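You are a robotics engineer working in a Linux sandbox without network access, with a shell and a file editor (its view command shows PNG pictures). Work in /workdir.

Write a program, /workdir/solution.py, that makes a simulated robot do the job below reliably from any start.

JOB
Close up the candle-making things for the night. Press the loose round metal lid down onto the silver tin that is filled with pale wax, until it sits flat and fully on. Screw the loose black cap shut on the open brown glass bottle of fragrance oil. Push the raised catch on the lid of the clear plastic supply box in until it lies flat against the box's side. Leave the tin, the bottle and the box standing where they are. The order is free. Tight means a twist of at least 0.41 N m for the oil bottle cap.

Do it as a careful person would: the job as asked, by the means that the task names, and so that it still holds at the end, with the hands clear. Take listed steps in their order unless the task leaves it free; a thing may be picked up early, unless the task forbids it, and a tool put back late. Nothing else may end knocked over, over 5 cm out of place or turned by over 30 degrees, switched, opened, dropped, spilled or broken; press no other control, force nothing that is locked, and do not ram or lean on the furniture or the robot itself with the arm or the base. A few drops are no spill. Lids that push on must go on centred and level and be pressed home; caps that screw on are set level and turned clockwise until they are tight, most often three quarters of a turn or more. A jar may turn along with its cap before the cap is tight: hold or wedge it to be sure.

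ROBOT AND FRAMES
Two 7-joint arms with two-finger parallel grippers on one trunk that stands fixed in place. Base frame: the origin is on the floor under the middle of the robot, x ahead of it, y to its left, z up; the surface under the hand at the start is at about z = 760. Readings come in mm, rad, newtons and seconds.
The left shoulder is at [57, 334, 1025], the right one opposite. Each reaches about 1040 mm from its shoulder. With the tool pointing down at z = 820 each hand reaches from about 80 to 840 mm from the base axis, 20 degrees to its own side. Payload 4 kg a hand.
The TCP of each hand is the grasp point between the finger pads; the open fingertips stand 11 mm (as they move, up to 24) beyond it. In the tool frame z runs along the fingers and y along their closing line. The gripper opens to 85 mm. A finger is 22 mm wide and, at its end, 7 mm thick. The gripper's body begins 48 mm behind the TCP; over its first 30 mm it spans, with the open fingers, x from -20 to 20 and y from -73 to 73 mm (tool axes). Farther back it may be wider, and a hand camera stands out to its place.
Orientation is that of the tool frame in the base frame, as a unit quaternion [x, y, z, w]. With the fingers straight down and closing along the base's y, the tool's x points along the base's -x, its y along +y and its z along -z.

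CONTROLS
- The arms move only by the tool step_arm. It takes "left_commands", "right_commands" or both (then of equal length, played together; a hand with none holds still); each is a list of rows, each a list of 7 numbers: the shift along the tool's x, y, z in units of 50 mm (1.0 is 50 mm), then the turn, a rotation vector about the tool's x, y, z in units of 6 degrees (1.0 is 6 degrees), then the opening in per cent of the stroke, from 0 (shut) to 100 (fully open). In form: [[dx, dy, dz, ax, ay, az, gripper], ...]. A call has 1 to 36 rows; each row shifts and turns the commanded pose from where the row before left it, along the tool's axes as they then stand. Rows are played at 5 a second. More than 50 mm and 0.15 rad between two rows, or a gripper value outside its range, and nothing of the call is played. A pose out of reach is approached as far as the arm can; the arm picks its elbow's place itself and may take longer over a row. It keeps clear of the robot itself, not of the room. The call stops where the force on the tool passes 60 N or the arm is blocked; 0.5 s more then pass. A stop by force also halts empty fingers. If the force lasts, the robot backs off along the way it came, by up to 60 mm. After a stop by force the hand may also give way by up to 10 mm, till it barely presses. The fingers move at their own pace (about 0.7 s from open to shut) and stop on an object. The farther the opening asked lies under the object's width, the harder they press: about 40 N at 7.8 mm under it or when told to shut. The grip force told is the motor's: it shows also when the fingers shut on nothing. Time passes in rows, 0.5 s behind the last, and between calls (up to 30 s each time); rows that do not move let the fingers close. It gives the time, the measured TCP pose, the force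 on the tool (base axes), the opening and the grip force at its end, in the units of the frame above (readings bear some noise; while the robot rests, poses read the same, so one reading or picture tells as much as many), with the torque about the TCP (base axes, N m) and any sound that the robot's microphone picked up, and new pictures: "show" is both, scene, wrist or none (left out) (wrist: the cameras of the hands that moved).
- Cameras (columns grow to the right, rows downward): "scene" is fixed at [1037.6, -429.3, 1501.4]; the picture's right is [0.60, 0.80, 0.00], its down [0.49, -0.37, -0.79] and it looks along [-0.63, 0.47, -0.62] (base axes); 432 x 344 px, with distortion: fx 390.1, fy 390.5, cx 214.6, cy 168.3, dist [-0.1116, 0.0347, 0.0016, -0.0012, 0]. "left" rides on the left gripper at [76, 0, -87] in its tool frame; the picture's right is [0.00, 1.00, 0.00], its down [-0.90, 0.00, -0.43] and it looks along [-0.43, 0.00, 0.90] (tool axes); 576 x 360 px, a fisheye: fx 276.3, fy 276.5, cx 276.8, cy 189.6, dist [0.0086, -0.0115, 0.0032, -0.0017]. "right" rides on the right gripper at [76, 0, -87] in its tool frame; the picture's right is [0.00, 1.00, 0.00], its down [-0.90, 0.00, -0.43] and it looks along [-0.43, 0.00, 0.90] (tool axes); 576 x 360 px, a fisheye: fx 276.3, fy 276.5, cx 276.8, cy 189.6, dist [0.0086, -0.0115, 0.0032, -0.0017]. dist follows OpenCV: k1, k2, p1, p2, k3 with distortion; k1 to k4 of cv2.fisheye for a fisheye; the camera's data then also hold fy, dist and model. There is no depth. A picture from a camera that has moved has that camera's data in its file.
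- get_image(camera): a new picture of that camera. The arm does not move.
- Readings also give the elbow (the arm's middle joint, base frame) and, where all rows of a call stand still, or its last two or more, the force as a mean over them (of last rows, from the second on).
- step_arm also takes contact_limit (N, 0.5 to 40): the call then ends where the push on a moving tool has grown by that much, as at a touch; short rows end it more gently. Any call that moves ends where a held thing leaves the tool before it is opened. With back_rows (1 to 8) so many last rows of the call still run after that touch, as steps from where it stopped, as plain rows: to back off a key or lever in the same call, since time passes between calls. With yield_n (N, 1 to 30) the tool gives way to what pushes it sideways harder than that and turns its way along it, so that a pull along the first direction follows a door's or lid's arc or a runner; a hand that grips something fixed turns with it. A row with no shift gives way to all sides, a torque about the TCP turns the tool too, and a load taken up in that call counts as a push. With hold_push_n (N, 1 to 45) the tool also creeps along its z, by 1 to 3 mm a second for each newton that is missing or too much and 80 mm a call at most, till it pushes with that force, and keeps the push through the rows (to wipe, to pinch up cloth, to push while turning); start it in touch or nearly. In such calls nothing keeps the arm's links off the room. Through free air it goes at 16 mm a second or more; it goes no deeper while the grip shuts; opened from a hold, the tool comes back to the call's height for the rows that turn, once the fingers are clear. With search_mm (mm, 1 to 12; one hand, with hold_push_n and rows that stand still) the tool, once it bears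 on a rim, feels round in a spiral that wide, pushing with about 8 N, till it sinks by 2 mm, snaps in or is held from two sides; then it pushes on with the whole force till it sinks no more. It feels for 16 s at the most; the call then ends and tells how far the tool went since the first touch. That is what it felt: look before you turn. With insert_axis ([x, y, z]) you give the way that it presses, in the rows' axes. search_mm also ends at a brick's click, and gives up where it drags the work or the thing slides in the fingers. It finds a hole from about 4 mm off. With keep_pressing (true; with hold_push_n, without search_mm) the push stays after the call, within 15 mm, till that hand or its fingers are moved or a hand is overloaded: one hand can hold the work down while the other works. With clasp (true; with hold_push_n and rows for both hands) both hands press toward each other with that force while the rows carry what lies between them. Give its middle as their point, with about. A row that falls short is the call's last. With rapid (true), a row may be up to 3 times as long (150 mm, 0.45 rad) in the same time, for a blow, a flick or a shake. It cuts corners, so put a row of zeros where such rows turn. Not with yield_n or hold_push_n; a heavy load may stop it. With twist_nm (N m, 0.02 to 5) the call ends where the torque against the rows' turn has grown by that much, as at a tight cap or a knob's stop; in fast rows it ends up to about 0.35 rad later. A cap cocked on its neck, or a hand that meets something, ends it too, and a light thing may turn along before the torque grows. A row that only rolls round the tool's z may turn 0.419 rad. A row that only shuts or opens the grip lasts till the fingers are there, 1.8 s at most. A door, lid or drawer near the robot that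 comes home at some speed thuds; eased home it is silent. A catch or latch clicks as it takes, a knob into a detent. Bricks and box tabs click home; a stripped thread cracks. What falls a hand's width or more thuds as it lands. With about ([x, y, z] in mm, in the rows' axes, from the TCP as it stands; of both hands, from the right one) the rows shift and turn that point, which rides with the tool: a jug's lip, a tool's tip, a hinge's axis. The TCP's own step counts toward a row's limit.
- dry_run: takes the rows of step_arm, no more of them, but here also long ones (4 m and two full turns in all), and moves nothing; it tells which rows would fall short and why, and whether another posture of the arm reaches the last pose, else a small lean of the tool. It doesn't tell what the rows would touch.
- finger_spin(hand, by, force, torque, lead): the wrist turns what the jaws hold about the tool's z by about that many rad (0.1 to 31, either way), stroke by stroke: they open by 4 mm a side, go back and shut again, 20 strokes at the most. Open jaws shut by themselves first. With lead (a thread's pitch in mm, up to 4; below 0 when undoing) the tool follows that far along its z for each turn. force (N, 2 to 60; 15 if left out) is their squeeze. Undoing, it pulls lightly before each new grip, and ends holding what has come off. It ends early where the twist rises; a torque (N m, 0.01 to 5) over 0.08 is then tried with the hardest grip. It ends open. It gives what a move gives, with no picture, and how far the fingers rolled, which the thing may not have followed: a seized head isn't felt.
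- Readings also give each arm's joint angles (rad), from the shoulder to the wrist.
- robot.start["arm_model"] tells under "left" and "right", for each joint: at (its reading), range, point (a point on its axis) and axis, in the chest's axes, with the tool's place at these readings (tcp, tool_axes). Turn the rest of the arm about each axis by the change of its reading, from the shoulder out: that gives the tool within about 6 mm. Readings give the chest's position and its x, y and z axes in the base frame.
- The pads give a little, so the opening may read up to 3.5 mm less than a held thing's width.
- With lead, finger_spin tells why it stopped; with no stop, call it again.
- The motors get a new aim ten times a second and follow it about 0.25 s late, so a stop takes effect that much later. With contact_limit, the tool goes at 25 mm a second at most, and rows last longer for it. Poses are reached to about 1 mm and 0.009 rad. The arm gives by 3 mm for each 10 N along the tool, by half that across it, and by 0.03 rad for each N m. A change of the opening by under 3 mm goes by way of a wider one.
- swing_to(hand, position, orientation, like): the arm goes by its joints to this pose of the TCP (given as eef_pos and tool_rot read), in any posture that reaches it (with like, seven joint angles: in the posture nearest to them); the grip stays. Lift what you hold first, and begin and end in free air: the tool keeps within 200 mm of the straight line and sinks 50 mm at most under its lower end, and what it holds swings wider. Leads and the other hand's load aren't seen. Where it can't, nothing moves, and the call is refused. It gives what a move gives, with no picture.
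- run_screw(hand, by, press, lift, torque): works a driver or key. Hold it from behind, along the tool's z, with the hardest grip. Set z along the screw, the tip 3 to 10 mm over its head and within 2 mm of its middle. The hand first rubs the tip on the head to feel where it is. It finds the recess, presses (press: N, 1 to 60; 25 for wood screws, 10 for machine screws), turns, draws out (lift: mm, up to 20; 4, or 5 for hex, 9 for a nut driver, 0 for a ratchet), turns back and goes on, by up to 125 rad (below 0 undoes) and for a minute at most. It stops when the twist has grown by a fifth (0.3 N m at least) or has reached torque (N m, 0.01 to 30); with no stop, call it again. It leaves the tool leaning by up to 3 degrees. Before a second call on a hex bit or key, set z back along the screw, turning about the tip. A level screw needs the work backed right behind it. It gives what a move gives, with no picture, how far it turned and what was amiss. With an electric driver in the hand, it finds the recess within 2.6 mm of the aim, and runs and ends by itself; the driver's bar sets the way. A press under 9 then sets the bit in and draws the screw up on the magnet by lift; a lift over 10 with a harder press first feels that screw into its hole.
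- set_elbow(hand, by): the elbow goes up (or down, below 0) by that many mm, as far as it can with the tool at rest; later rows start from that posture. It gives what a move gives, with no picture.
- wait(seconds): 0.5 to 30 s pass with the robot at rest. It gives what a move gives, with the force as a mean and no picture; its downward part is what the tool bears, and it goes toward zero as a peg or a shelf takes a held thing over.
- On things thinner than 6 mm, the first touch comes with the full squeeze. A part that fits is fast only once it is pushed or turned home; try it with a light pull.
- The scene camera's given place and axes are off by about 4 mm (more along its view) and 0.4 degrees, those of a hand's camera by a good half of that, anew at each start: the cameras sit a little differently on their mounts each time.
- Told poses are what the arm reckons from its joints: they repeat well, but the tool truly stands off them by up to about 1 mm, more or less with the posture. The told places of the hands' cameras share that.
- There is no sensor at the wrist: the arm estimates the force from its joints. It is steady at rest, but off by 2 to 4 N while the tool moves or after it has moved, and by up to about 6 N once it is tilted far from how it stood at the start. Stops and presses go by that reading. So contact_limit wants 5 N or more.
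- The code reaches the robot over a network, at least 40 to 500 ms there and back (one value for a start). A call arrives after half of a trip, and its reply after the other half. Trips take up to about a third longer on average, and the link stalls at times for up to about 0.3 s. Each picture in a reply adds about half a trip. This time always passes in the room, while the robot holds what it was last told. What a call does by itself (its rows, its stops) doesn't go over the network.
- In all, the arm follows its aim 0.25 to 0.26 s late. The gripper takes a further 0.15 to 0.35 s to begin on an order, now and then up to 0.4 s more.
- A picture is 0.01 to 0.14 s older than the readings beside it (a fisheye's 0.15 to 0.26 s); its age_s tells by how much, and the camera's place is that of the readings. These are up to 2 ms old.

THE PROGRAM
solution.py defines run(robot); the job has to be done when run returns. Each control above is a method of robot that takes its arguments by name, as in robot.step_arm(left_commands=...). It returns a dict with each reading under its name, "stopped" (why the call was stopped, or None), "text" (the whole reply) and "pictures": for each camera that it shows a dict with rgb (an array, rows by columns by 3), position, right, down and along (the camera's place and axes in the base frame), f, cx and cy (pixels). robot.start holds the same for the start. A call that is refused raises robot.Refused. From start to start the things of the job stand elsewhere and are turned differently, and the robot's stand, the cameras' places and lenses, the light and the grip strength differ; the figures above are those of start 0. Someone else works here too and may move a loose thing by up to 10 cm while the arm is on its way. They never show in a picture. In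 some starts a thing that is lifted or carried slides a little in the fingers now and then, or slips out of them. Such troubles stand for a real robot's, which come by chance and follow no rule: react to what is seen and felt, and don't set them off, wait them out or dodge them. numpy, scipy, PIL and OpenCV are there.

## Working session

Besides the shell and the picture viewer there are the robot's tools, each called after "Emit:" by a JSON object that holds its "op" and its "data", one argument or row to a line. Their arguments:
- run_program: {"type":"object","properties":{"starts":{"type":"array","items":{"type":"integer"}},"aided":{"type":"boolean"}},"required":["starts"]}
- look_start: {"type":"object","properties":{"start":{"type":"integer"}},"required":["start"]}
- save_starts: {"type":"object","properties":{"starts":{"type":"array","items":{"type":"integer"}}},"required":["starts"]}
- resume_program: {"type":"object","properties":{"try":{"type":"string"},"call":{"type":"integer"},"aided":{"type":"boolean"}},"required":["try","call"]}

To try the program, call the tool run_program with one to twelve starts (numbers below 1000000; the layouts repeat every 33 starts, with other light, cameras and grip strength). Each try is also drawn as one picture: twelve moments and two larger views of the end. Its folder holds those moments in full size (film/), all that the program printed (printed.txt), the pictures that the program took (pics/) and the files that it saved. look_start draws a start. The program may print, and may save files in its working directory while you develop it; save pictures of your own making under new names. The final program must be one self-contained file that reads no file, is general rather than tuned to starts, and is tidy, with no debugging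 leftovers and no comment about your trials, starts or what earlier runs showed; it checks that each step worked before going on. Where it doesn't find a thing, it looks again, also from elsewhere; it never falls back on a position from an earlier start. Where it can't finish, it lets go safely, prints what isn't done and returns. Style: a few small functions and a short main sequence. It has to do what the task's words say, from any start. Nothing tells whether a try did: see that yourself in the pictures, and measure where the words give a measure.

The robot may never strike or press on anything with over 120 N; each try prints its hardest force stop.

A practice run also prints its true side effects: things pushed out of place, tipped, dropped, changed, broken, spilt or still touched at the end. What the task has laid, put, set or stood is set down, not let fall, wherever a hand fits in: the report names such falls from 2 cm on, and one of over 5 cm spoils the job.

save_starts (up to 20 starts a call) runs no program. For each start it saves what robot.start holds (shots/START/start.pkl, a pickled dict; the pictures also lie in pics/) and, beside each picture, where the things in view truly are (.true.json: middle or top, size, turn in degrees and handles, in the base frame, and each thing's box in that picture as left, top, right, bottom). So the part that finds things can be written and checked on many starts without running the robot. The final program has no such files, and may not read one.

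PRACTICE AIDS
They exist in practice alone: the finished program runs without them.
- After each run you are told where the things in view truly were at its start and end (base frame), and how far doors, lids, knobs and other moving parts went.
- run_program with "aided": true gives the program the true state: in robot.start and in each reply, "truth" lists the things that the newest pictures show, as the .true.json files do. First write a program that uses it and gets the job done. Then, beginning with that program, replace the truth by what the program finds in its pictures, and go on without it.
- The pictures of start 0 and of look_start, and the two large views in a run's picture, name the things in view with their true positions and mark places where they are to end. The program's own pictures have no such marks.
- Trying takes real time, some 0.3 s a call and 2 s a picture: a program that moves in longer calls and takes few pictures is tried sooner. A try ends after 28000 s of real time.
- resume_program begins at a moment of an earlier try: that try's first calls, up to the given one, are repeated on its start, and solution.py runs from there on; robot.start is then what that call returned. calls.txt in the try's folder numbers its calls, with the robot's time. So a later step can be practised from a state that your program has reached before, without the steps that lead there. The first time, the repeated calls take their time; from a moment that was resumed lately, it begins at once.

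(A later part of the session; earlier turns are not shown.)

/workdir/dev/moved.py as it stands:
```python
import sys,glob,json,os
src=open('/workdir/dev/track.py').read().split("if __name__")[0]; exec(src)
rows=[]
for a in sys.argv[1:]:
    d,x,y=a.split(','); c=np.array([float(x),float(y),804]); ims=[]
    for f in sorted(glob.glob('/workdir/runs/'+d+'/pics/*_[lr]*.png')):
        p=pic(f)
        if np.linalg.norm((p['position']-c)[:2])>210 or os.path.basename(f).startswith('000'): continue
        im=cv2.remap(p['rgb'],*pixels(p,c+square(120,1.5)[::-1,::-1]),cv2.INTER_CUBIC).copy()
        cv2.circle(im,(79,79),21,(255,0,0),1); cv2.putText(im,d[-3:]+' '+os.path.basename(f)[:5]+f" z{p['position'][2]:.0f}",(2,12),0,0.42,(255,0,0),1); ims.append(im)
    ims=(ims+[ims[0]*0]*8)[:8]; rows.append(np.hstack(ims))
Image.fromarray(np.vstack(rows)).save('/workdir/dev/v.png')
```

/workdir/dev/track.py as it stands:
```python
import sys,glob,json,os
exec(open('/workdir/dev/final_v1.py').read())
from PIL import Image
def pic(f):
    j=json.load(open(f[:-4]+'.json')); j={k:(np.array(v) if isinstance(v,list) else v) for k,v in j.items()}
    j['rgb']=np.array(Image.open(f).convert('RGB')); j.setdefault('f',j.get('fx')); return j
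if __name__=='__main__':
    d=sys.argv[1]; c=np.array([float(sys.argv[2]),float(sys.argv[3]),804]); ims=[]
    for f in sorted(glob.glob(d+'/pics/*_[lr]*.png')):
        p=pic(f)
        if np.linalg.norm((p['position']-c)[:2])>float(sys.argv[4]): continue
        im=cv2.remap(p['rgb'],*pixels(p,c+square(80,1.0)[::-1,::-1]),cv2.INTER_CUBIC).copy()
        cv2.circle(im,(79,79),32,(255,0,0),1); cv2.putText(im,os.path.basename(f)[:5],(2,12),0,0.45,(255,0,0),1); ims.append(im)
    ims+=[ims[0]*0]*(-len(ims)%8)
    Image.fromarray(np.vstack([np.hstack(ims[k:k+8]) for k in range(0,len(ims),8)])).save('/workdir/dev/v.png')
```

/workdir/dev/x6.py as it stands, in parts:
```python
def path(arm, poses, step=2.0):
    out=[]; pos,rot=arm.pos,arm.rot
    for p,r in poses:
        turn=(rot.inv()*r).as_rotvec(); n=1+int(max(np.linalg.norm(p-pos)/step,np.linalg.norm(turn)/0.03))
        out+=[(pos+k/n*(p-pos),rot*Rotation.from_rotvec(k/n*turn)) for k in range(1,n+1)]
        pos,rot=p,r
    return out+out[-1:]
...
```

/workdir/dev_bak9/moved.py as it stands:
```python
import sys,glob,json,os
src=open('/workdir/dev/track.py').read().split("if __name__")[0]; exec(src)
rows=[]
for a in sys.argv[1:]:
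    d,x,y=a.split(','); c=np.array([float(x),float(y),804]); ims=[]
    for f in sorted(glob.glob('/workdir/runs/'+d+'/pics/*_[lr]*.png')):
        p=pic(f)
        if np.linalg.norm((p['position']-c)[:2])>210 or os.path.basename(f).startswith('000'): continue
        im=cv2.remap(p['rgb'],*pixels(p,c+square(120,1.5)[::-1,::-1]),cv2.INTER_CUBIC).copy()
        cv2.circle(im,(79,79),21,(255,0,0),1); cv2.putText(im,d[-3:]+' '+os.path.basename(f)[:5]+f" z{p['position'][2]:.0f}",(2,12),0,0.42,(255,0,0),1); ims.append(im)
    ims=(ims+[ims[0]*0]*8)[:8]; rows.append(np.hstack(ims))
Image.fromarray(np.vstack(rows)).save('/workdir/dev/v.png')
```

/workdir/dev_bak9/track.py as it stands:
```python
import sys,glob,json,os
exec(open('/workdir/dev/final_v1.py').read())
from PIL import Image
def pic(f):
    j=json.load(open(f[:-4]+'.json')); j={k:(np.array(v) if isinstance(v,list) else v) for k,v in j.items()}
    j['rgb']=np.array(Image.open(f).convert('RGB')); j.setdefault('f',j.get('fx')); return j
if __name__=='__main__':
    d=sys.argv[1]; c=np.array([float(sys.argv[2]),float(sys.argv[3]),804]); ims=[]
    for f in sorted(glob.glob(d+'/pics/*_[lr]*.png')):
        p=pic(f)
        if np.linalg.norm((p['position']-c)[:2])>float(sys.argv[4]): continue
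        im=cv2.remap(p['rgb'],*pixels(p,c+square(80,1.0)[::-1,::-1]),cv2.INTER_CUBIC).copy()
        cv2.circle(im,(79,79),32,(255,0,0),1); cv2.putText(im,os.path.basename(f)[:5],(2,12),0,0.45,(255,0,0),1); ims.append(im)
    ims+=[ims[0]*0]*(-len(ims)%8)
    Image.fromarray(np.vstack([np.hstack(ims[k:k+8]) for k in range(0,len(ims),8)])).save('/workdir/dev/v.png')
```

Emit:
{"op": "run_program", "data": {
  "starts": [304,284,285,286,287,288,289,290,291,293,306,316]
}}

```text
start 304: the program ran to its end; ended at 597 s after 376 calls; force stops 0; side effects: none; picture: runs/085_start304/film.png
truly, at the start (base frame, mm): lavender tin candle middle [783.0, 149.0, 782.0], turned -172.0 degrees; fragrance oil bottle middle [782.0, 15.0, 800.0], turned -152.0 degrees; supply box catch middle [698.0, -220.0, 813.0], turned to 80.0 degrees (shut 0.0, open 80.0); dye bottle middle [737.0, -200.0, 805.0], turned -178.0 degrees; dye bottle cap middle [737.0, -217.0, 805.0], turned -178.0 degrees; dye bottle middle [738.0, -272.0, 805.0], turned -176.0 degrees; supply box lid middle [769.0, -220.0, 829.0], turned to -0.0 degrees (shut 0.0, open 115.0); dye bottle cap middle [739.0, -289.0, 805.0], turned -176.0 degrees; dye bottle middle [727.0, -216.0, 774.0], turned -178.0 degrees; dye bottle cap middle [727.0, -233.0, 774.0], turned -178.0 degrees; dye bottle cap middle [734.0, -172.0, 774.0], turned 172.0 degrees; dye bottle middle [729.0, -277.0, 774.0], turned 3.0 degrees; dye bottle middle [737.0, -155.0, 774.0], turned 172.0 degrees
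truly, at the end (base frame, mm): lavender tin candle middle [785.0, 92.0, 782.0], turned -172.0 degrees; fragrance oil bottle middle [782.0, 15.0, 800.0], turned -155.0 degrees; supply box catch middle [707.0, -221.0, 804.0], turned to -0.0 degrees (shut 0.0, open 80.0); dye bottle cap middle [742.0, -290.0, 805.0], turned -176.0 degrees; dye bottle middle [740.0, -272.0, 805.0], turned -176.0 degrees; dye bottle cap middle [740.0, -218.0, 805.0], turned -178.0 degrees; dye bottle cap middle [733.0, -295.0, 774.0], turned 3.0 degrees; dye bottle middle [732.0, -278.0, 774.0], turned 3.0 degrees; dye bottle middle [739.0, -200.0, 805.0], turned -178.0 degrees; supply box lid middle [772.0, -221.0, 829.0], turned to -0.0 degrees (shut 0.0, open 115.0); dye bottle cap middle [730.0, -234.0, 774.0], turned -178.0 degrees; dye bottle middle [729.0, -217.0, 774.0], turned -178.0 degrees; long tealight wick middle [775.0, -261.0, 810.0], turned -90.0 degrees; dye bottle cap middle [760.0, -298.0, 774.0], turned 2.0 degrees; dye bottle middle [760.0, -281.0, 774.0], turned 2.0 degrees; long tealight wick middle [740.0, -149.0, 810.0], turned -90.0 degrees
truly, parts that move: supply box catch turns from 0 (shut) to 80 (open) degrees: 80 at the start, -0 to 80 on the way, -0 at the end; supply box lid turns from 0 (shut) to 115 (open) degrees: -0 at the start, -0 to -0 on the way, -0 at the end
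Done with pressing the lid on the tin: it snapped home, and all round it stands -0.5 to -0.2 mm over its seat
Done with screwing the cap on the bottle: it resists with 0.67 N m
Done with pushing in the box's catch: it lies flat

start 284: the program ran to its end; ended at 476 s after 305 calls; force stops 0; side effects: none; picture: runs/085_start284/film.png
truly, at the start (base frame, mm): lavender tin candle middle [716.0, 150.0, 782.0], turned -167.0 degrees; fragrance oil bottle middle [627.0, -65.0, 800.0], turned -10.0 degrees; supply box catch middle [698.0, -170.0, 813.0], turned to 80.0 degrees (shut 0.0, open 80.0); tin lid middle [680.0, 250.0, 766.0], turned -90.0 degrees; oil bottle cap middle [680.0, 80.0, 766.0], turned -90.0 degrees; dye bottle middle [737.0, -150.0, 805.0], turned -178.0 degrees; dye bottle cap middle [737.0, -167.0, 805.0], turned -178.0 degrees; dye bottle middle [738.0, -222.0, 805.0], turned -176.0 degrees; long tealight wick middle [738.0, -98.0, 810.0], turned -90.0 degrees; dye bottle cap middle [739.0, -239.0, 805.0], turned -176.0 degrees; supply box lid middle [769.0, -170.0, 829.0], turned to -0.0 degrees (shut 0.0, open 115.0); dye bottle middle [727.0, -166.0, 774.0], turned -178.0 degrees; dye bottle cap middle [727.0, -183.0, 774.0], turned -178.0 degrees; dye bottle middle [729.0, -227.0, 774.0], turned 3.0 degrees; dye bottle cap middle [734.0, -122.0, 774.0], turned 172.0 degrees; dye bottle cap middle [730.0, -244.0, 774.0], turned 3.0 degrees
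truly, at the end (base frame, mm): lavender tin candle middle [723.0, 147.0, 782.0], turned -168.0 degrees; fragrance oil bottle middle [626.0, -67.0, 800.0], turned -22.0 degrees; supply box catch middle [708.0, -172.0, 804.0], turned to -0.0 degrees (shut 0.0, open 80.0); oil bottle cap middle [626.0, -67.0, 837.0], turned -103.0 degrees; dye bottle cap middle [744.0, -240.0, 805.0], turned -175.0 degrees; dye bottle middle [742.0, -222.0, 805.0], turned -175.0 degrees; dye bottle cap middle [735.0, -245.0, 774.0], turned 4.0 degrees; dye bottle middle [734.0, -228.0, 774.0], turned 4.0 degrees; tin lid middle [723.0, 147.0, 800.0], turned -78.0 degrees; dye bottle cap middle [741.0, -168.0, 805.0], turned -177.0 degrees; dye bottle cap middle [731.0, -184.0, 774.0], turned -177.0 degrees; supply box lid middle [773.0, -171.0, 829.0], turned to -0.0 degrees (shut 0.0, open 115.0); dye bottle middle [740.0, -151.0, 805.0], turned -177.0 degrees; dye bottle cap middle [762.0, -248.0, 774.0], turned 3.0 degrees; long tealight wick middle [777.0, -211.0, 810.0], turned -89.0 degrees; dye bottle middle [761.0, -231.0, 774.0], turned 3.0 degrees
truly, parts that move: supply box catch turns from 0 (shut) to 80 (open) degrees: 80 at the start, -0 to 80 on the way, -0 at the end; supply box lid turns from 0 (shut) to 115 (open) degrees: -0 at the start, -0 to -0 on the way, -0 at the end
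Done with pressing the lid on the tin: it snapped home, and all round it stands -0.5 to -0.1 mm over its seat
Done with screwing the cap on the bottle: it resists with 0.58 N m
Trouble with clearing the right hand: it found no way there; nothing moved
Done with pushing in the box's catch: it lies flat

start 285: the program ran to its end; ended at 462 s after 293 calls; force stops 0; side effects: none; picture: runs/085_start285/film.png
truly, at the start (base frame, mm): lavender tin candle middle [715.0, 297.0, 782.0], turned -98.0 degrees; fragrance oil bottle middle [758.0, 95.0, 800.0], turned -133.0 degrees; supply box catch middle [648.0, -220.0, 813.0], turned to 80.0 degrees (shut 0.0, open 80.0); long tealight wick middle [688.0, -148.0, 810.0], turned -90.0 degrees; dye bottle middle [687.0, -200.0, 805.0], turned -178.0 degrees; dye bottle cap middle [687.0, -217.0, 805.0], turned -178.0 degrees; supply box lid middle [719.0, -220.0, 829.0], turned to -0.0 degrees (shut 0.0, open 115.0); dye bottle cap middle [684.0, -172.0, 774.0], turned 172.0 degrees; dye bottle middle [687.0, -155.0, 774.0], turned 172.0 degrees; dye bottle middle [729.0, -181.0, 805.0], turned 12.0 degrees; dye bottle middle [677.0, -216.0, 774.0], turned -178.0 degrees; dye bottle middle [688.0, -272.0, 805.0], turned -176.0 degrees; dye bottle cap middle [732.0, -198.0, 805.0], turned 12.0 degrees; dye bottle cap middle [689.0, -289.0, 805.0], turned -176.0 degrees; lift-out tray middle [720.0, -220.0, 804.0], turned -90.0 degrees; dye bottle middle [710.0, -224.0, 774.0], turned 5.0 degrees
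truly, at the end (base frame, mm): lavender tin candle middle [720.0, 297.0, 782.0], turned -99.0 degrees; fragrance oil bottle middle [757.0, 95.0, 800.0], turned -132.0 degrees; supply box catch middle [657.0, -221.0, 804.0], turned to -0.0 degrees (shut 0.0, open 80.0); dye bottle cap middle [694.0, -289.0, 805.0], turned -175.0 degrees; dye bottle middle [692.0, -272.0, 805.0], turned -175.0 degrees; dye bottle cap middle [691.0, -217.0, 805.0], turned -177.0 degrees; dye bottle cap middle [685.0, -295.0, 774.0], turned 4.0 degrees; dye bottle middle [683.0, -277.0, 774.0], turned 4.0 degrees; tin lid middle [720.0, 297.0, 800.0], turned -69.0 degrees; supply box lid middle [723.0, -220.0, 829.0], turned to -0.0 degrees (shut 0.0, open 115.0); dye bottle middle [690.0, -200.0, 805.0], turned -177.0 degrees; dye bottle cap middle [681.0, -234.0, 774.0], turned -177.0 degrees; long tealight wick middle [726.0, -260.0, 810.0], turned -89.0 degrees; dye bottle middle [680.0, -216.0, 774.0], turned -177.0 degrees; dye bottle cap middle [712.0, -298.0, 774.0], turned 3.0 degrees; lift-out tray middle [724.0, -220.0, 804.0], turned -89.0 degrees
truly, parts that move: supply box catch turns from 0 (shut) to 80 (open) degrees: 80 at the start, -0 to 80 on the way, -0 at the end; supply box lid turns from 0 (shut) to 115 (open) degrees: -0 at the start, -0 to -0 on the way, -0 at the end
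Done with pressing the lid on the tin: it snapped home, and all round it stands -0.1 to 0.1 mm over its seat
Done with screwing the cap on the bottle: it resists with 0.65 N m
Done with pushing in the box's catch: it lies flat

start 286: the program ran to its end; ended at 548 s after 321 calls; force stops 0; side effects: none; picture: runs/085_start286/film.png
truly, at the start (base frame, mm): lavender tin candle middle [765.0, 165.0, 782.0], turned 130.0 degrees; fragrance oil bottle middle [573.0, -85.0, 800.0], turned 68.0 degrees; supply box catch middle [648.0, -170.0, 813.0], turned to 80.0 degrees (shut 0.0, open 80.0); tin lid middle [630.0, 250.0, 766.0], turned -90.0 degrees; oil bottle cap middle [630.0, 80.0, 766.0], turned -90.0 degrees; dye bottle middle [687.0, -150.0, 805.0], turned -178.0 degrees; dye bottle cap middle [687.0, -167.0, 805.0], turned -178.0 degrees; supply box lid middle [719.0, -170.0, 829.0], turned to -0.0 degrees (shut 0.0, open 115.0); dye bottle middle [688.0, -222.0, 805.0], turned -176.0 degrees; long tealight wick middle [688.0, -98.0, 810.0], turned -90.0 degrees; dye bottle cap middle [689.0, -239.0, 805.0], turned -176.0 degrees; dye bottle middle [677.0, -166.0, 774.0], turned -178.0 degrees; dye bottle cap middle [677.0, -183.0, 774.0], turned -178.0 degrees; tabbed wick middle [836.0, 196.0, 790.0], turned -90.0 degrees; dye bottle cap middle [684.0, -122.0, 774.0], turned 172.0 degrees; dye bottle middle [679.0, -227.0, 774.0], turned 3.0 degrees
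truly, at the end (base frame, mm): lavender tin candle middle [715.0, 134.0, 782.0], turned 129.0 degrees; fragrance oil bottle middle [571.0, -85.0, 800.0], turned 58.0 degrees; supply box catch middle [656.0, -171.0, 804.0], turned to -0.0 degrees (shut 0.0, open 80.0); oil bottle cap middle [571.0, -85.0, 837.0], turned -116.0 degrees; dye bottle cap middle [692.0, -240.0, 805.0], turned -176.0 degrees; dye bottle middle [691.0, -223.0, 805.0], turned -176.0 degrees; dye bottle cap middle [683.0, -245.0, 774.0], turned 3.0 degrees; dye bottle middle [682.0, -228.0, 774.0], turned 3.0 degrees; dye bottle cap middle [690.0, -168.0, 805.0], turned -178.0 degrees; supply box lid middle [722.0, -171.0, 829.0], turned to -0.0 degrees (shut 0.0, open 115.0); dye bottle cap middle [710.0, -249.0, 774.0], turned 2.0 degrees; long tealight wick middle [725.0, -211.0, 810.0], turned -90.0 degrees; dye bottle cap middle [680.0, -184.0, 774.0], turned -178.0 degrees; dye bottle middle [689.0, -151.0, 805.0], turned -178.0 degrees; dye bottle middle [710.0, -232.0, 774.0], turned 2.0 degrees; dye bottle middle [679.0, -167.0, 774.0], turned -178.0 degrees
truly, parts that move: supply box catch turns from 0 (shut) to 80 (open) degrees: 80 at the start, -0 to 80 on the way, -0 at the end; supply box lid turns from 0 (shut) to 115 (open) degrees: -0 at the start, -0 to -0 on the way, -0 at the end
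Done with pressing the lid on the tin: it snapped home, and all round it stands -0.2 to 0.1 mm over its seat
Done with screwing the cap on the bottle: it resists with 0.67 N m
Done with pushing in the box's catch: it lies flat

start 287: the program ran to its end; ended at 579 s after 356 calls; force stops 0; side effects: none; picture: runs/085_start287/film.png
truly, at the start (base frame, mm): lavender tin candle middle [719.0, 301.0, 782.0], turned -178.0 degrees; fragrance oil bottle middle [735.0, 138.0, 800.0], turned -4.0 degrees; supply box catch middle [648.0, -170.0, 813.0], turned to 80.0 degrees (shut 0.0, open 80.0); dye bottle middle [687.0, -150.0, 805.0], turned -178.0 degrees; long tealight wick middle [688.0, -98.0, 810.0], turned -90.0 degrees; dye bottle cap middle [687.0, -167.0, 805.0], turned -178.0 degrees; supply box lid middle [719.0, -170.0, 829.0], turned to -0.0 degrees (shut 0.0, open 115.0); tin lid middle [630.0, 250.0, 766.0], turned -90.0 degrees; dye bottle middle [688.0, -222.0, 805.0], turned -176.0 degrees; dye bottle middle [677.0, -166.0, 774.0], turned -178.0 degrees; dye bottle cap middle [684.0, -122.0, 774.0], turned 172.0 degrees; dye bottle middle [687.0, -105.0, 774.0], turned 172.0 degrees; dye bottle cap middle [689.0, -239.0, 805.0], turned -176.0 degrees; dye bottle cap middle [677.0, -183.0, 774.0], turned -178.0 degrees; dye bottle middle [729.0, -131.0, 805.0], turned 12.0 degrees; dye bottle cap middle [732.0, -148.0, 805.0], turned 12.0 degrees
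truly, at the end (base frame, mm): lavender tin candle middle [677.0, 351.0, 782.0], turned -176.0 degrees; fragrance oil bottle middle [732.0, 138.0, 800.0], turned -22.0 degrees; supply box catch middle [657.0, -172.0, 804.0], turned to -0.0 degrees (shut 0.0, open 80.0); tin lid middle [677.0, 351.0, 800.0], turned -116.0 degrees; dye bottle cap middle [693.0, -240.0, 805.0], turned -176.0 degrees; dye bottle middle [692.0, -223.0, 805.0], turned -176.0 degrees; dye bottle cap middle [685.0, -245.0, 774.0], turned 4.0 degrees; dye bottle middle [683.0, -228.0, 774.0], turned 4.0 degrees; dye bottle cap middle [691.0, -168.0, 805.0], turned -178.0 degrees; supply box lid middle [723.0, -171.0, 829.0], turned to -0.0 degrees (shut 0.0, open 115.0); dye bottle cap middle [712.0, -249.0, 774.0], turned 3.0 degrees; long tealight wick middle [726.0, -211.0, 810.0], turned -90.0 degrees; dye bottle cap middle [681.0, -184.0, 774.0], turned -178.0 degrees; dye bottle middle [690.0, -151.0, 805.0], turned -178.0 degrees; dye bottle middle [711.0, -232.0, 774.0], turned 3.0 degrees; dye bottle middle [681.0, -167.0, 774.0], turned -178.0 degrees
truly, parts that move: supply box catch turns from 0 (shut) to 80 (open) degrees: 80 at the start, -0 to 80 on the way, -0 at the end; supply box lid turns from 0 (shut) to 115 (open) degrees: -0 at the start, -0 to -0 on the way, -0 at the end
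Trouble with pressing the lid on the tin: the tin is not where it seemed to be
Done with screwing the cap on the bottle: it resists with 0.71 N m
Done with pushing in the box's catch: it lies flat
Done with pressing the lid on the tin: it snapped home, and all round it stands -1.0 to -0.9 mm over its seat

start 288: the program ran to its end; ended at 476 s after 295 calls; force stops 0; side effects: none; picture: runs/085_start288/film.png
truly, at the start (base frame, mm): lavender tin candle middle [773.0, 334.0, 782.0], turned 115.0 degrees; fragrance oil bottle middle [682.0, 25.0, 800.0], turned 85.0 degrees; supply box catch middle [648.0, -170.0, 813.0], turned to 80.0 degrees (shut 0.0, open 80.0); tin lid middle [630.0, 250.0, 766.0], turned -90.0 degrees; dye bottle middle [687.0, -150.0, 805.0], turned -178.0 degrees; dye bottle cap middle [687.0, -167.0, 805.0], turned -178.0 degrees; long tealight wick middle [688.0, -98.0, 810.0], turned -90.0 degrees; supply box lid middle [719.0, -170.0, 829.0], turned to -0.0 degrees (shut 0.0, open 115.0); dye bottle middle [688.0, -222.0, 805.0], turned -176.0 degrees; dye bottle cap middle [689.0, -239.0, 805.0], turned -176.0 degrees; dye bottle middle [677.0, -166.0, 774.0], turned -178.0 degrees; dye bottle cap middle [677.0, -183.0, 774.0], turned -178.0 degrees; dye bottle cap middle [684.0, -122.0, 774.0], turned 172.0 degrees; dye bottle middle [687.0, -105.0, 774.0], turned 172.0 degrees; dye bottle middle [729.0, -131.0, 805.0], turned 12.0 degrees; dye bottle middle [679.0, -227.0, 774.0], turned 3.0 degrees
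truly, at the end (base frame, mm): lavender tin candle middle [783.0, 331.0, 782.0], turned 114.0 degrees; fragrance oil bottle middle [681.0, 24.0, 800.0], turned 85.0 degrees; supply box catch middle [657.0, -172.0, 804.0], turned to -0.0 degrees (shut 0.0, open 80.0); dye bottle cap middle [694.0, -239.0, 805.0], turned -174.0 degrees; dye bottle middle [693.0, -222.0, 805.0], turned -174.0 degrees; dye bottle cap middle [686.0, -245.0, 774.0], turned 5.0 degrees; dye bottle middle [684.0, -228.0, 774.0], turned 5.0 degrees; dye bottle cap middle [691.0, -168.0, 805.0], turned -176.0 degrees; supply box lid middle [723.0, -170.0, 829.0], turned to -0.0 degrees (shut 0.0, open 115.0); dye bottle cap middle [681.0, -184.0, 774.0], turned -176.0 degrees; dye bottle cap middle [713.0, -248.0, 774.0], turned 4.0 degrees; long tealight wick middle [727.0, -210.0, 810.0], turned -88.0 degrees; dye bottle middle [690.0, -150.0, 805.0], turned -176.0 degrees; dye bottle middle [712.0, -231.0, 774.0], turned 4.0 degrees; dye bottle middle [680.0, -167.0, 774.0], turned -176.0 degrees; lift-out tray middle [723.0, -170.0, 804.0], turned -88.0 degrees
truly, parts that move: supply box catch turns from 0 (shut) to 80 (open) degrees: 80 at the start, -0 to 80 on the way, -0 at the end; supply box lid turns from 0 (shut) to 115 (open) degrees: -0 at the start, -0 to -0 on the way, -0 at the end
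Done with pressing the lid on the tin: it snapped home, and all round it stands 0.8 to 0.9 mm over its seat
Done with screwing the cap on the bottle: it resists with 0.66 N m
Done with pushing in the box's catch: it lies flat

start 289: the program ran to its end; ended at 470 s after 314 calls; force stops 0; side effects: none; picture: runs/085_start289/film.png
truly, at the start (base frame, mm): lavender tin candle middle [730.0, 218.0, 782.0], turned -44.0 degrees; fragrance oil bottle middle [601.0, 117.0, 800.0], turned -102.0 degrees; supply box catch middle [648.0, -220.0, 813.0], turned to 80.0 degrees (shut 0.0, open 80.0); tin lid middle [630.0, 200.0, 766.0], turned -90.0 degrees; oil bottle cap middle [630.0, 30.0, 766.0], turned -90.0 degrees; dye bottle middle [687.0, -200.0, 805.0], turned -178.0 degrees; long tealight wick middle [688.0, -148.0, 810.0], turned -90.0 degrees; dye bottle cap middle [687.0, -217.0, 805.0], turned -178.0 degrees; supply box lid middle [719.0, -220.0, 829.0], turned to -0.0 degrees (shut 0.0, open 115.0); dye bottle middle [688.0, -272.0, 805.0], turned -176.0 degrees; dye bottle middle [677.0, -216.0, 774.0], turned -178.0 degrees; dye bottle cap middle [689.0, -289.0, 805.0], turned -176.0 degrees; dye bottle cap middle [684.0, -172.0, 774.0], turned 172.0 degrees; dye bottle middle [687.0, -155.0, 774.0], turned 172.0 degrees; dye bottle cap middle [677.0, -233.0, 774.0], turned -178.0 degrees; dye bottle middle [729.0, -181.0, 805.0], turned 12.0 degrees
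truly, at the end (base frame, mm): lavender tin candle middle [772.0, 306.0, 782.0], turned -37.0 degrees; fragrance oil bottle middle [602.0, 116.0, 800.0], turned -102.0 degrees; supply box catch middle [658.0, -222.0, 804.0], turned to -0.0 degrees (shut 0.0, open 80.0); oil bottle cap middle [602.0, 116.0, 837.0], turned -90.0 degrees; dye bottle cap middle [694.0, -290.0, 805.0], turned -175.0 degrees; dye bottle middle [693.0, -273.0, 805.0], turned -175.0 degrees; dye bottle cap middle [692.0, -218.0, 805.0], turned -177.0 degrees; dye bottle cap middle [685.0, -295.0, 774.0], turned 4.0 degrees; dye bottle middle [684.0, -278.0, 774.0], turned 4.0 degrees; supply box lid middle [723.0, -221.0, 829.0], turned to -0.0 degrees (shut 0.0, open 115.0); dye bottle middle [691.0, -201.0, 805.0], turned -177.0 degrees; dye bottle cap middle [682.0, -234.0, 774.0], turned -177.0 degrees; long tealight wick middle [727.0, -261.0, 810.0], turned -89.0 degrees; dye bottle middle [681.0, -217.0, 774.0], turned -177.0 degrees; dye bottle cap middle [713.0, -299.0, 774.0], turned 3.0 degrees; dye bottle middle [712.0, -281.0, 774.0], turned 3.0 degrees
truly, parts that move: supply box catch turns from 0 (shut) to 80 (open) degrees: 80 at the start, -0 to 80 on the way, -0 at the end; supply box lid turns from 0 (shut) to 115 (open) degrees: -0 at the start, -0 to -0 on the way, -0 at the end
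Done with pressing the lid on the tin: it snapped home, and all round it stands -0.3 to -0.2 mm over its seat
Done with screwing the cap on the bottle: it resists with 0.63 N m
Done with pushing in the box's catch: it lies flat

start 290: the program ran to its end; ended at 548 s after 296 calls; force stops 0; side effects: none; picture: runs/085_start290/film.png
truly, at the start (base frame, mm): lavender tin candle middle [776.0, 337.0, 782.0], turned -60.0 degrees; fragrance oil bottle middle [692.0, -21.0, 800.0], turned -30.0 degrees; supply box catch middle [648.0, -170.0, 813.0], turned to 80.0 degrees (shut 0.0, open 80.0); dye bottle cap middle [687.0, -167.0, 805.0], turned -178.0 degrees; dye bottle middle [687.0, -150.0, 805.0], turned -178.0 degrees; dye bottle middle [688.0, -222.0, 805.0], turned -176.0 degrees; dye bottle cap middle [689.0, -239.0, 805.0], turned -176.0 degrees; supply box lid middle [719.0, -170.0, 829.0], turned to -0.0 degrees (shut 0.0, open 115.0); long tealight wick middle [688.0, -98.0, 810.0], turned -90.0 degrees; dye bottle middle [677.0, -166.0, 774.0], turned -178.0 degrees; dye bottle cap middle [677.0, -183.0, 774.0], turned -178.0 degrees; dye bottle middle [679.0, -227.0, 774.0], turned 3.0 degrees; dye bottle cap middle [684.0, -122.0, 774.0], turned 172.0 degrees; dye bottle cap middle [680.0, -244.0, 774.0], turned 3.0 degrees; dye bottle middle [687.0, -105.0, 774.0], turned 172.0 degrees; lift-out tray middle [720.0, -170.0, 804.0], turned -90.0 degrees
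truly, at the end (base frame, mm): lavender tin candle middle [782.0, 336.0, 782.0], turned -60.0 degrees; fragrance oil bottle middle [691.0, -18.0, 800.0], turned -51.0 degrees; supply box catch middle [658.0, -171.0, 804.0], turned to -0.0 degrees (shut 0.0, open 80.0); dye bottle cap middle [694.0, -239.0, 805.0], turned -175.0 degrees; dye bottle middle [692.0, -222.0, 805.0], turned -175.0 degrees; dye bottle cap middle [685.0, -245.0, 774.0], turned 4.0 degrees; dye bottle middle [684.0, -227.0, 774.0], turned 4.0 degrees; dye bottle cap middle [691.0, -167.0, 805.0], turned -177.0 degrees; supply box lid middle [723.0, -170.0, 829.0], turned to -0.0 degrees (shut 0.0, open 115.0); dye bottle cap middle [712.0, -248.0, 774.0], turned 3.0 degrees; long tealight wick middle [726.0, -210.0, 810.0], turned -89.0 degrees; dye bottle cap middle [682.0, -184.0, 774.0], turned -177.0 degrees; dye bottle middle [690.0, -150.0, 805.0], turned -177.0 degrees; dye bottle middle [712.0, -231.0, 774.0], turned 3.0 degrees; dye bottle middle [681.0, -166.0, 774.0], turned -177.0 degrees; long tealight wick middle [755.0, -232.0, 810.0], turned -89.0 degrees
truly, parts that move: supply box catch turns from 0 (shut) to 80 (open) degrees: 80 at the start, -0 to 80 on the way, -0 at the end; supply box lid turns from 0 (shut) to 115 (open) degrees: -0 at the start, -0 to -0 on the way, -0 at the end
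Done with pressing the lid on the tin: it snapped home, and all round it stands -0.3 to 0.1 mm over its seat
Done with screwing the cap on the bottle: it resists with 0.59 N m
Done with pushing in the box's catch: it lies flat

start 291: the program ran to its end; ended at 522 s after 293 calls; force stops 0; side effects: none; picture: runs/085_start291/film.png
truly, at the start (base frame, mm): lavender tin candle middle [774.0, 306.0, 782.0], turned 167.0 degrees; fragrance oil bottle middle [745.0, 56.0, 800.0], turned -15.0 degrees; supply box catch middle [648.0, -220.0, 813.0], turned to 80.0 degrees (shut 0.0, open 80.0); dye bottle middle [687.0, -199.0, 805.0], turned -178.0 degrees; dye bottle cap middle [687.0, -217.0, 805.0], turned -178.0 degrees; long tealight wick middle [688.0, -148.0, 810.0], turned -90.0 degrees; supply box lid middle [719.0, -220.0, 829.0], turned to -0.0 degrees (shut 0.0, open 115.0); dye bottle middle [688.0, -271.0, 805.0], turned -176.0 degrees; dye bottle cap middle [689.0, -289.0, 805.0], turned -176.0 degrees; dye bottle middle [677.0, -215.0, 774.0], turned -178.0 degrees; dye bottle cap middle [677.0, -233.0, 774.0], turned -178.0 degrees; dye bottle cap middle [684.0, -172.0, 774.0], turned 172.0 degrees; dye bottle middle [687.0, -155.0, 774.0], turned 172.0 degrees; dye bottle middle [729.0, -181.0, 805.0], turned 12.0 degrees; dye bottle middle [679.0, -276.0, 774.0], turned 3.0 degrees; dye bottle cap middle [732.0, -198.0, 805.0], turned 12.0 degrees
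truly, at the end (base frame, mm): lavender tin candle middle [784.0, 303.0, 782.0], turned 168.0 degrees; fragrance oil bottle middle [745.0, 55.0, 800.0], turned -27.0 degrees; supply box catch middle [657.0, -221.0, 804.0], turned to -0.0 degrees (shut 0.0, open 80.0); dye bottle cap middle [693.0, -290.0, 805.0], turned -175.0 degrees; dye bottle middle [692.0, -272.0, 805.0], turned -175.0 degrees; dye bottle cap middle [691.0, -218.0, 805.0], turned -177.0 degrees; dye bottle cap middle [684.0, -295.0, 774.0], turned 4.0 degrees; dye bottle middle [683.0, -278.0, 774.0], turned 4.0 degrees; supply box lid middle [723.0, -221.0, 829.0], turned to -0.0 degrees (shut 0.0, open 115.0); dye bottle middle [690.0, -201.0, 805.0], turned -177.0 degrees; dye bottle cap middle [681.0, -234.0, 774.0], turned -177.0 degrees; long tealight wick middle [726.0, -261.0, 810.0], turned -89.0 degrees; dye bottle middle [680.0, -217.0, 774.0], turned -177.0 degrees; dye bottle cap middle [712.0, -298.0, 774.0], turned 3.0 degrees; dye bottle middle [711.0, -281.0, 774.0], turned 3.0 degrees; lift-out tray middle [724.0, -221.0, 804.0], turned -89.0 degrees
truly, parts that move: supply box catch turns from 0 (shut) to 80 (open) degrees: 80 at the start, -0 to 80 on the way, -0 at the end; supply box lid turns from 0 (shut) to 115 (open) degrees: -0 at the start, -0 to -0 on the way, -0 at the end
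Done with pressing the lid on the tin: it snapped home, and all round it stands -0.1 to 0.1 mm over its seat
Done with screwing the cap on the bottle: it resists with 0.61 N m
Done with pushing in the box's catch: it lies flat

start 293: the program ran to its end; ended at 541 s after 289 calls; force stops 0; side effects: none; picture: runs/085_start293/film.png
truly, at the start (base frame, mm): lavender tin candle middle [831.0, 289.0, 782.0], turned 86.0 degrees; fragrance oil bottle middle [680.0, 20.0, 800.0], turned -165.0 degrees; supply box catch middle [698.0, -170.0, 813.0], turned to 80.0 degrees (shut 0.0, open 80.0); dye bottle middle [737.0, -150.0, 805.0], turned -178.0 degrees; dye bottle cap middle [737.0, -167.0, 805.0], turned -178.0 degrees; dye bottle middle [738.0, -222.0, 805.0], turned -176.0 degrees; long tealight wick middle [738.0, -98.0, 810.0], turned -90.0 degrees; supply box lid middle [769.0, -170.0, 829.0], turned to -0.0 degrees (shut 0.0, open 115.0); dye bottle cap middle [739.0, -239.0, 805.0], turned -176.0 degrees
truly, at the end (base frame, mm): lavender tin candle middle [842.0, 288.0, 782.0], turned 86.0 degrees; fragrance oil bottle middle [679.0, 19.0, 800.0], turned -164.0 degrees; supply box catch middle [707.0, -171.0, 804.0], turned to -0.0 degrees (shut 0.0, open 80.0); dye bottle cap middle [743.0, -239.0, 805.0], turned -175.0 degrees; dye bottle middle [741.0, -222.0, 805.0], turned -175.0 degrees; dye bottle cap middle [734.0, -244.0, 774.0], turned 4.0 degrees; dye bottle middle [733.0, -227.0, 774.0], turned 4.0 degrees; dye bottle cap middle [741.0, -167.0, 805.0], turned -177.0 degrees; dye bottle cap middle [731.0, -184.0, 774.0], turned -177.0 degrees; supply box lid middle [773.0, -170.0, 829.0], turned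 to -0.0 degrees (shut 0.0, open 115.0); dye bottle middle [740.0, -150.0, 805.0], turned -177.0 degrees; dye bottle cap middle [761.0, -248.0, 774.0], turned 3.0 degrees; long tealight wick middle [776.0, -210.0, 810.0], turned -89.0 degrees; dye bottle middle [761.0, -231.0, 774.0], turned 3.0 degrees; dye bottle middle [730.0, -166.0, 774.0], turned -177.0 degrees; lift-out tray middle [773.0, -170.0, 804.0], turned -89.0 degrees
truly, parts that move: supply box catch turns from 0 (shut) to 80 (open) degrees: 80 at the start, -0 to 80 on the way, -0 at the end; supply box lid turns from 0 (shut) to 115 (open) degrees: -0 at the start, -0 to -0 on the way, -0 at the end
Done with pressing the lid on the tin: it snapped home, and all round it stands 0.2 to 0.4 mm over its seat
Done with screwing the cap on the bottle: it resists with 0.63 N m
Done with pushing in the box's catch: it lies flat

start 306: the program ran to its end; ended at 612 s after 353 calls; force stops 0; side effects: none; picture: runs/085_start306/film.png
truly, at the start (base frame, mm): lavender tin candle middle [795.0, 134.0, 782.0], turned -63.0 degrees; fragrance oil bottle middle [731.0, -13.0, 800.0], turned -53.0 degrees; supply box catch middle [698.0, -170.0, 813.0], turned to 80.0 degrees (shut 0.0, open 80.0); tin lid middle [680.0, 250.0, 766.0], turned -90.0 degrees; oil bottle cap middle [680.0, 80.0, 766.0], turned -90.0 degrees; dye bottle middle [737.0, -150.0, 805.0], turned -178.0 degrees; dye bottle cap middle [737.0, -167.0, 805.0], turned -178.0 degrees; long tealight wick middle [738.0, -98.0, 810.0], turned -90.0 degrees; dye bottle middle [738.0, -222.0, 805.0], turned -176.0 degrees; dye bottle middle [727.0, -166.0, 774.0], turned -178.0 degrees; dye bottle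 cap middle [739.0, -239.0, 805.0], turned -176.0 degrees; supply box lid middle [769.0, -170.0, 829.0], turned to -0.0 degrees (shut 0.0, open 115.0); dye bottle cap middle [727.0, -183.0, 774.0], turned -178.0 degrees; dye bottle cap middle [734.0, -122.0, 774.0], turned 172.0 degrees; dye bottle middle [729.0, -227.0, 774.0], turned 3.0 degrees; dye bottle middle [737.0, -105.0, 774.0], turned 172.0 degrees
truly, at the end (base frame, mm): lavender tin candle middle [801.0, 132.0, 782.0], turned -62.0 degrees; fragrance oil bottle middle [731.0, -14.0, 800.0], turned -52.0 degrees; supply box catch middle [707.0, -171.0, 804.0], turned to -0.0 degrees (shut 0.0, open 80.0); dye bottle cap middle [743.0, -239.0, 805.0], turned -175.0 degrees; dye bottle middle [742.0, -222.0, 805.0], turned -175.0 degrees; dye bottle cap middle [734.0, -244.0, 774.0], turned 4.0 degrees; dye bottle middle [733.0, -227.0, 774.0], turned 4.0 degrees; dye bottle cap middle [741.0, -167.0, 805.0], turned -177.0 degrees; dye bottle cap middle [731.0, -184.0, 774.0], turned -177.0 degrees; supply box lid middle [773.0, -170.0, 829.0], turned to -0.0 degrees (shut 0.0, open 115.0); dye bottle middle [740.0, -150.0, 805.0], turned -177.0 degrees; dye bottle cap middle [762.0, -248.0, 774.0], turned 3.0 degrees; long tealight wick middle [776.0, -210.0, 810.0], turned -89.0 degrees; dye bottle middle [761.0, -231.0, 774.0], turned 3.0 degrees; dye bottle middle [730.0, -166.0, 774.0], turned -177.0 degrees; lift-out tray middle [773.0, -170.0, 804.0], turned -89.0 degrees
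truly, parts that move: supply box catch turns from 0 (shut) to 80 (open) degrees: 80 at the start, -0 to 80 on the way, -0 at the end; supply box lid turns from 0 (shut) to 115 (open) degrees: -0 at the start, -0 to -0 on the way, -0 at the end
Trouble with pressing the lid on the tin: the tin lid has slipped in the fingers
Done with screwing the cap on the bottle: it resists with 0.63 N m
Done with pushing in the box's catch: it lies flat
Done with pressing the lid on the tin: it snapped home, and all round it stands 0.2 to 0.3 mm over its seat

start 316: the program ran to its end; ended at 503 s after 289 calls; force stops 0; side effects: none; picture: runs/085_start316/film.png
truly, at the start (base frame, mm): lavender tin candle middle [790.0, 66.0, 782.0], turned -4.0 degrees; fragrance oil bottle middle [760.0, -89.0, 800.0], turned -17.0 degrees; supply box catch middle [698.0, -270.0, 813.0], turned to 80.0 degrees (shut 0.0, open 80.0); dye bottle middle [737.0, -250.0, 805.0], turned -178.0 degrees; dye bottle cap middle [737.0, -267.0, 805.0], turned -178.0 degrees; long tealight wick middle [738.0, -198.0, 810.0], turned -90.0 degrees; supply box lid middle [769.0, -270.0, 829.0], turned to -0.0 degrees (shut 0.0, open 115.0); dye bottle middle [738.0, -322.0, 805.0], turned -176.0 degrees; dye bottle middle [727.0, -266.0, 774.0], turned -178.0 degrees; dye bottle cap middle [739.0, -339.0, 805.0], turned -176.0 degrees; dye bottle cap middle [734.0, -222.0, 774.0], turned 172.0 degrees; dye bottle cap middle [727.0, -283.0, 774.0], turned -178.0 degrees; dye bottle middle [737.0, -205.0, 774.0], turned 172.0 degrees; tin lid middle [680.0, 150.0, 766.0], turned -90.0 degrees; dye bottle middle [779.0, -231.0, 805.0], turned 12.0 degrees; dye bottle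 middle [729.0, -327.0, 774.0], turned 3.0 degrees
truly, at the end (base frame, mm): lavender tin candle middle [796.0, 66.0, 782.0], turned -2.0 degrees; fragrance oil bottle middle [760.0, -90.0, 800.0], turned -16.0 degrees; supply box catch middle [708.0, -272.0, 804.0], turned to -0.0 degrees (shut 0.0, open 80.0); dye bottle middle [743.0, -322.0, 805.0], turned -175.0 degrees; dye bottle cap middle [744.0, -340.0, 805.0], turned -175.0 degrees; dye bottle cap middle [741.0, -268.0, 805.0], turned -177.0 degrees; dye bottle middle [740.0, -251.0, 805.0], turned -177.0 degrees; supply box lid middle [773.0, -270.0, 829.0], turned to -0.0 degrees (shut 0.0, open 115.0); dye bottle middle [735.0, -328.0, 774.0], turned 4.0 degrees; dye bottle cap middle [732.0, -284.0, 774.0], turned -177.0 degrees; dye bottle cap middle [736.0, -345.0, 774.0], turned 4.0 degrees; dye bottle middle [731.0, -267.0, 774.0], turned -177.0 degrees; long tealight wick middle [741.0, -199.0, 810.0], turned -89.0 degrees; long tealight wick middle [777.0, -310.0, 810.0], turned -89.0 degrees; dye bottle cap middle [737.0, -223.0, 774.0], turned 173.0 degrees; lift-out tray middle [774.0, -270.0, 804.0], turned -89.0 degrees
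truly, parts that move: supply box catch turns from 0 (shut) to 80 (open) degrees: 80 at the start, -0 to 80 on the way, -0 at the end; supply box lid turns from 0 (shut) to 115 (open) degrees: -0 at the start, -0 to -0 on the way, -0 at the end
Done with pressing the lid on the tin: it snapped home, and all round it stands -0.2 to -0.0 mm over its seat
Done with screwing the cap on the bottle: it resists with 0.66 N m
Done with pushing in the box's catch: it lies flat
```

```bash
cd /workdir; cmp solution.py dev/final_v6.py && cmp solution.py runs/085_start316/solution.py && echo "tested file in place"; grep -n "open(\|pickle\|truth\|import" solution.py; python3 dev/moved.py 085_start304,783,149 085_start286,765,165 085_start287,719,301 085_start289,730,218; python3 - <<'EOF'
import glob
from PIL import Image, ImageDraw
ims=[]
for d in sorted(glob.glob('/workdir/runs/085_start*')):
    im=Image.open(sorted(glob.glob(d+'/film/*.png'))[-1]).convert('RGB'); w,h=im.size
    im=im.crop((int(w*.33),int(h*.25),w,h)).resize((320,284),Image.LANCZOS); ImageDraw.Draw(im).text((3,3),d[-3:],fill=(255,0,0)); ims.append(im)
M=Image.new('RGB',(1280,852))
for k,im in enumerate(ims): M.paste(im,(320*(k%4),284*(k//4)))
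M.save('/workdir/dev/v2.png')
EOF
```

```text
tested file in place
2:from collections import namedtuple
3:from functools import lru_cache
4:from itertools import product
6:import cv2
7:import numpy as np
8:from numpy.lib.stride_tricks import sliding_window_view
9:from scipy import ndimage, signal, spatial
10:from scipy.spatial.transform import Rotation
```

View /workdir/dev/v2.png

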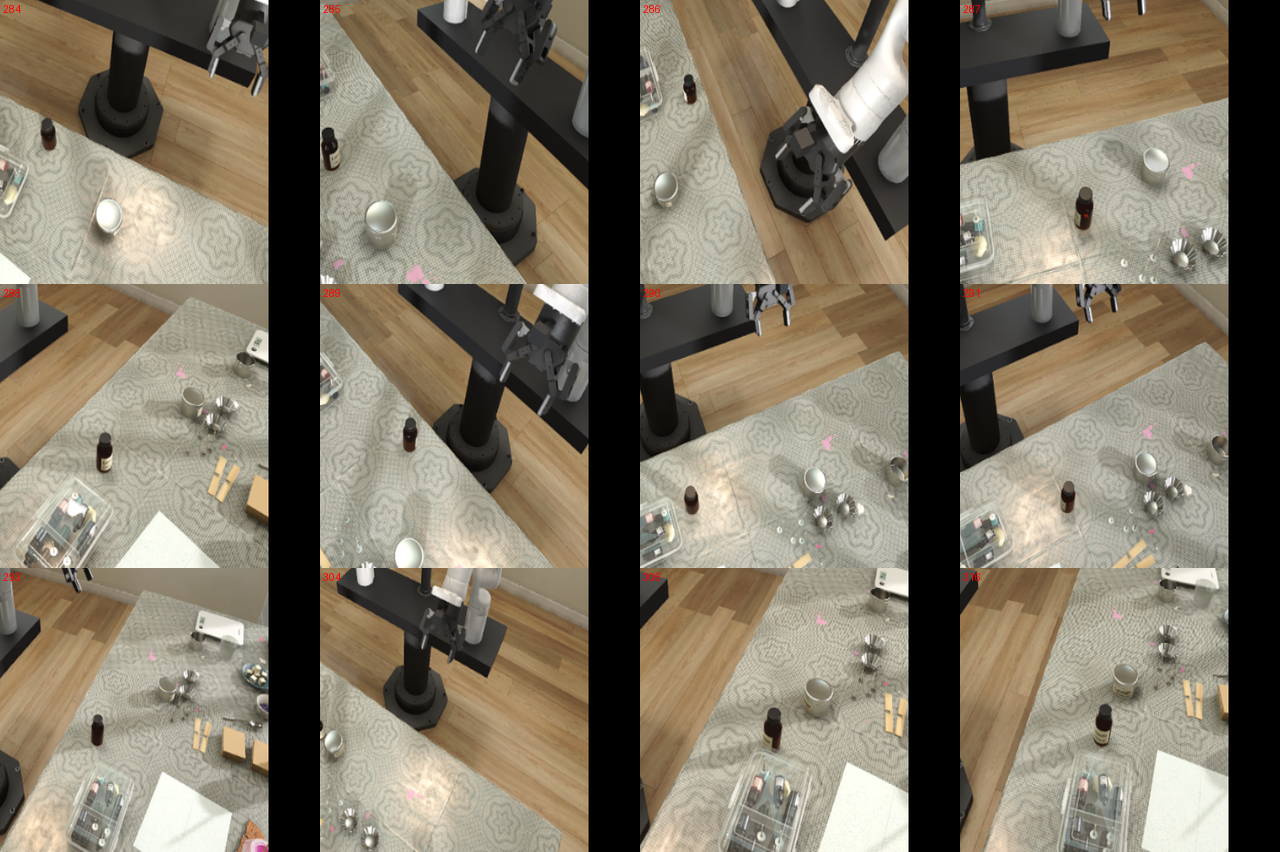

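View /workdir/dev/v.png

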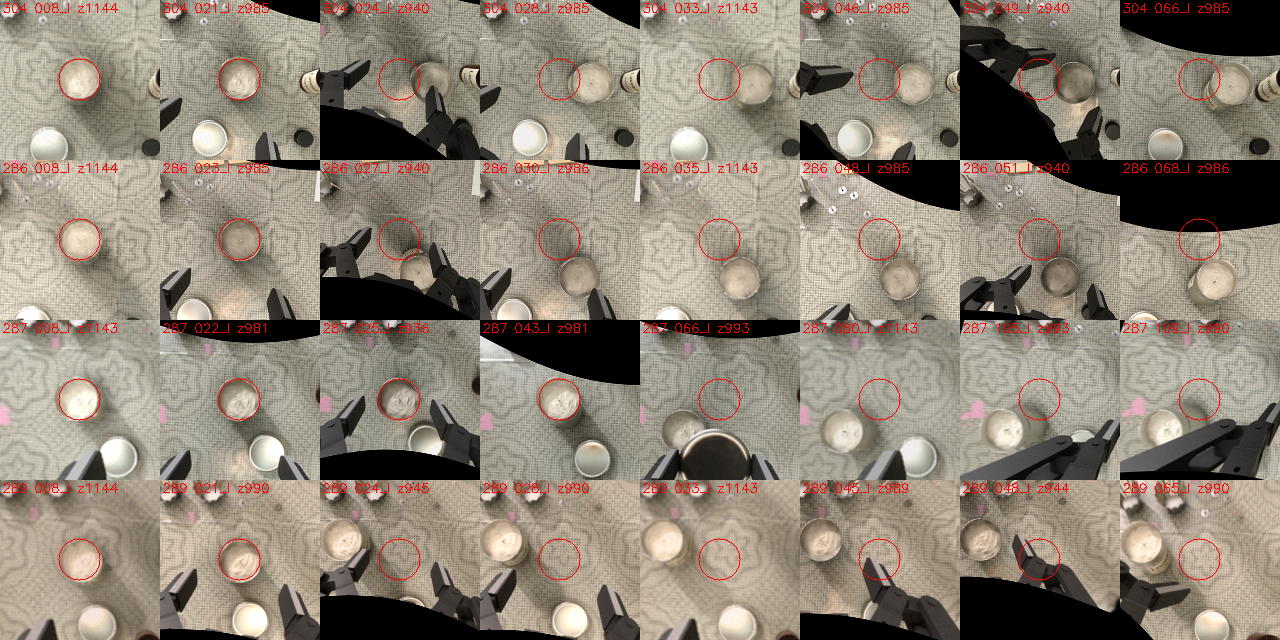

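```bash
cd /workdir; python3 - <<'EOF'
import glob,os
from PIL import Image, ImageDraw
fs=[f for f in sorted(glob.glob('/workdir/runs/085_start306/pics/*_[lr]*.png')) if 18<int(os.path.basename(f)[:3])<100][:9]
M=Image.new('RGB',(1296,810))
for k,f in enumerate(fs):
    im=Image.open(f).convert('RGB').resize((432,270)); ImageDraw.Draw(im).text((3,3),os.path.basename(f),fill=(255,0,0)); M.paste(im,(432*(k%3),270*(k//3)))
M.save('/workdir/dev/v.png')
EOF
sed -n 44,70p runs/085_start306/calls.txt | tr '\n' ';'
```

```text
44 85.9 s step_arm;45 87.1 s step_arm;46 88.2 s step_arm;47 90.0 s step_arm;48 91.5 s step_arm;49 93.1 s step_arm;50 95.2 s step_arm;51 97.4 s step_arm;52 99.7 s step_arm;53 100.0 s get_image;54 102.1 s step_arm;55 108.2 s step_arm;56 109.8 s step_arm;57 111.7 s step_arm;58 113.3 s step_arm;59 115.7 s step_arm;60 118.1 s swing_to;61 120.8 s step_arm;62 121.1 s get_image;63 123.2 s step_arm;64 123.5 s get_image;65 126.1 s step_arm;66 126.4 s get_image;67 129.3 s step_arm;68 129.6 s get_image;69 131.6 s step_arm;70 131.8 s get_image;
```

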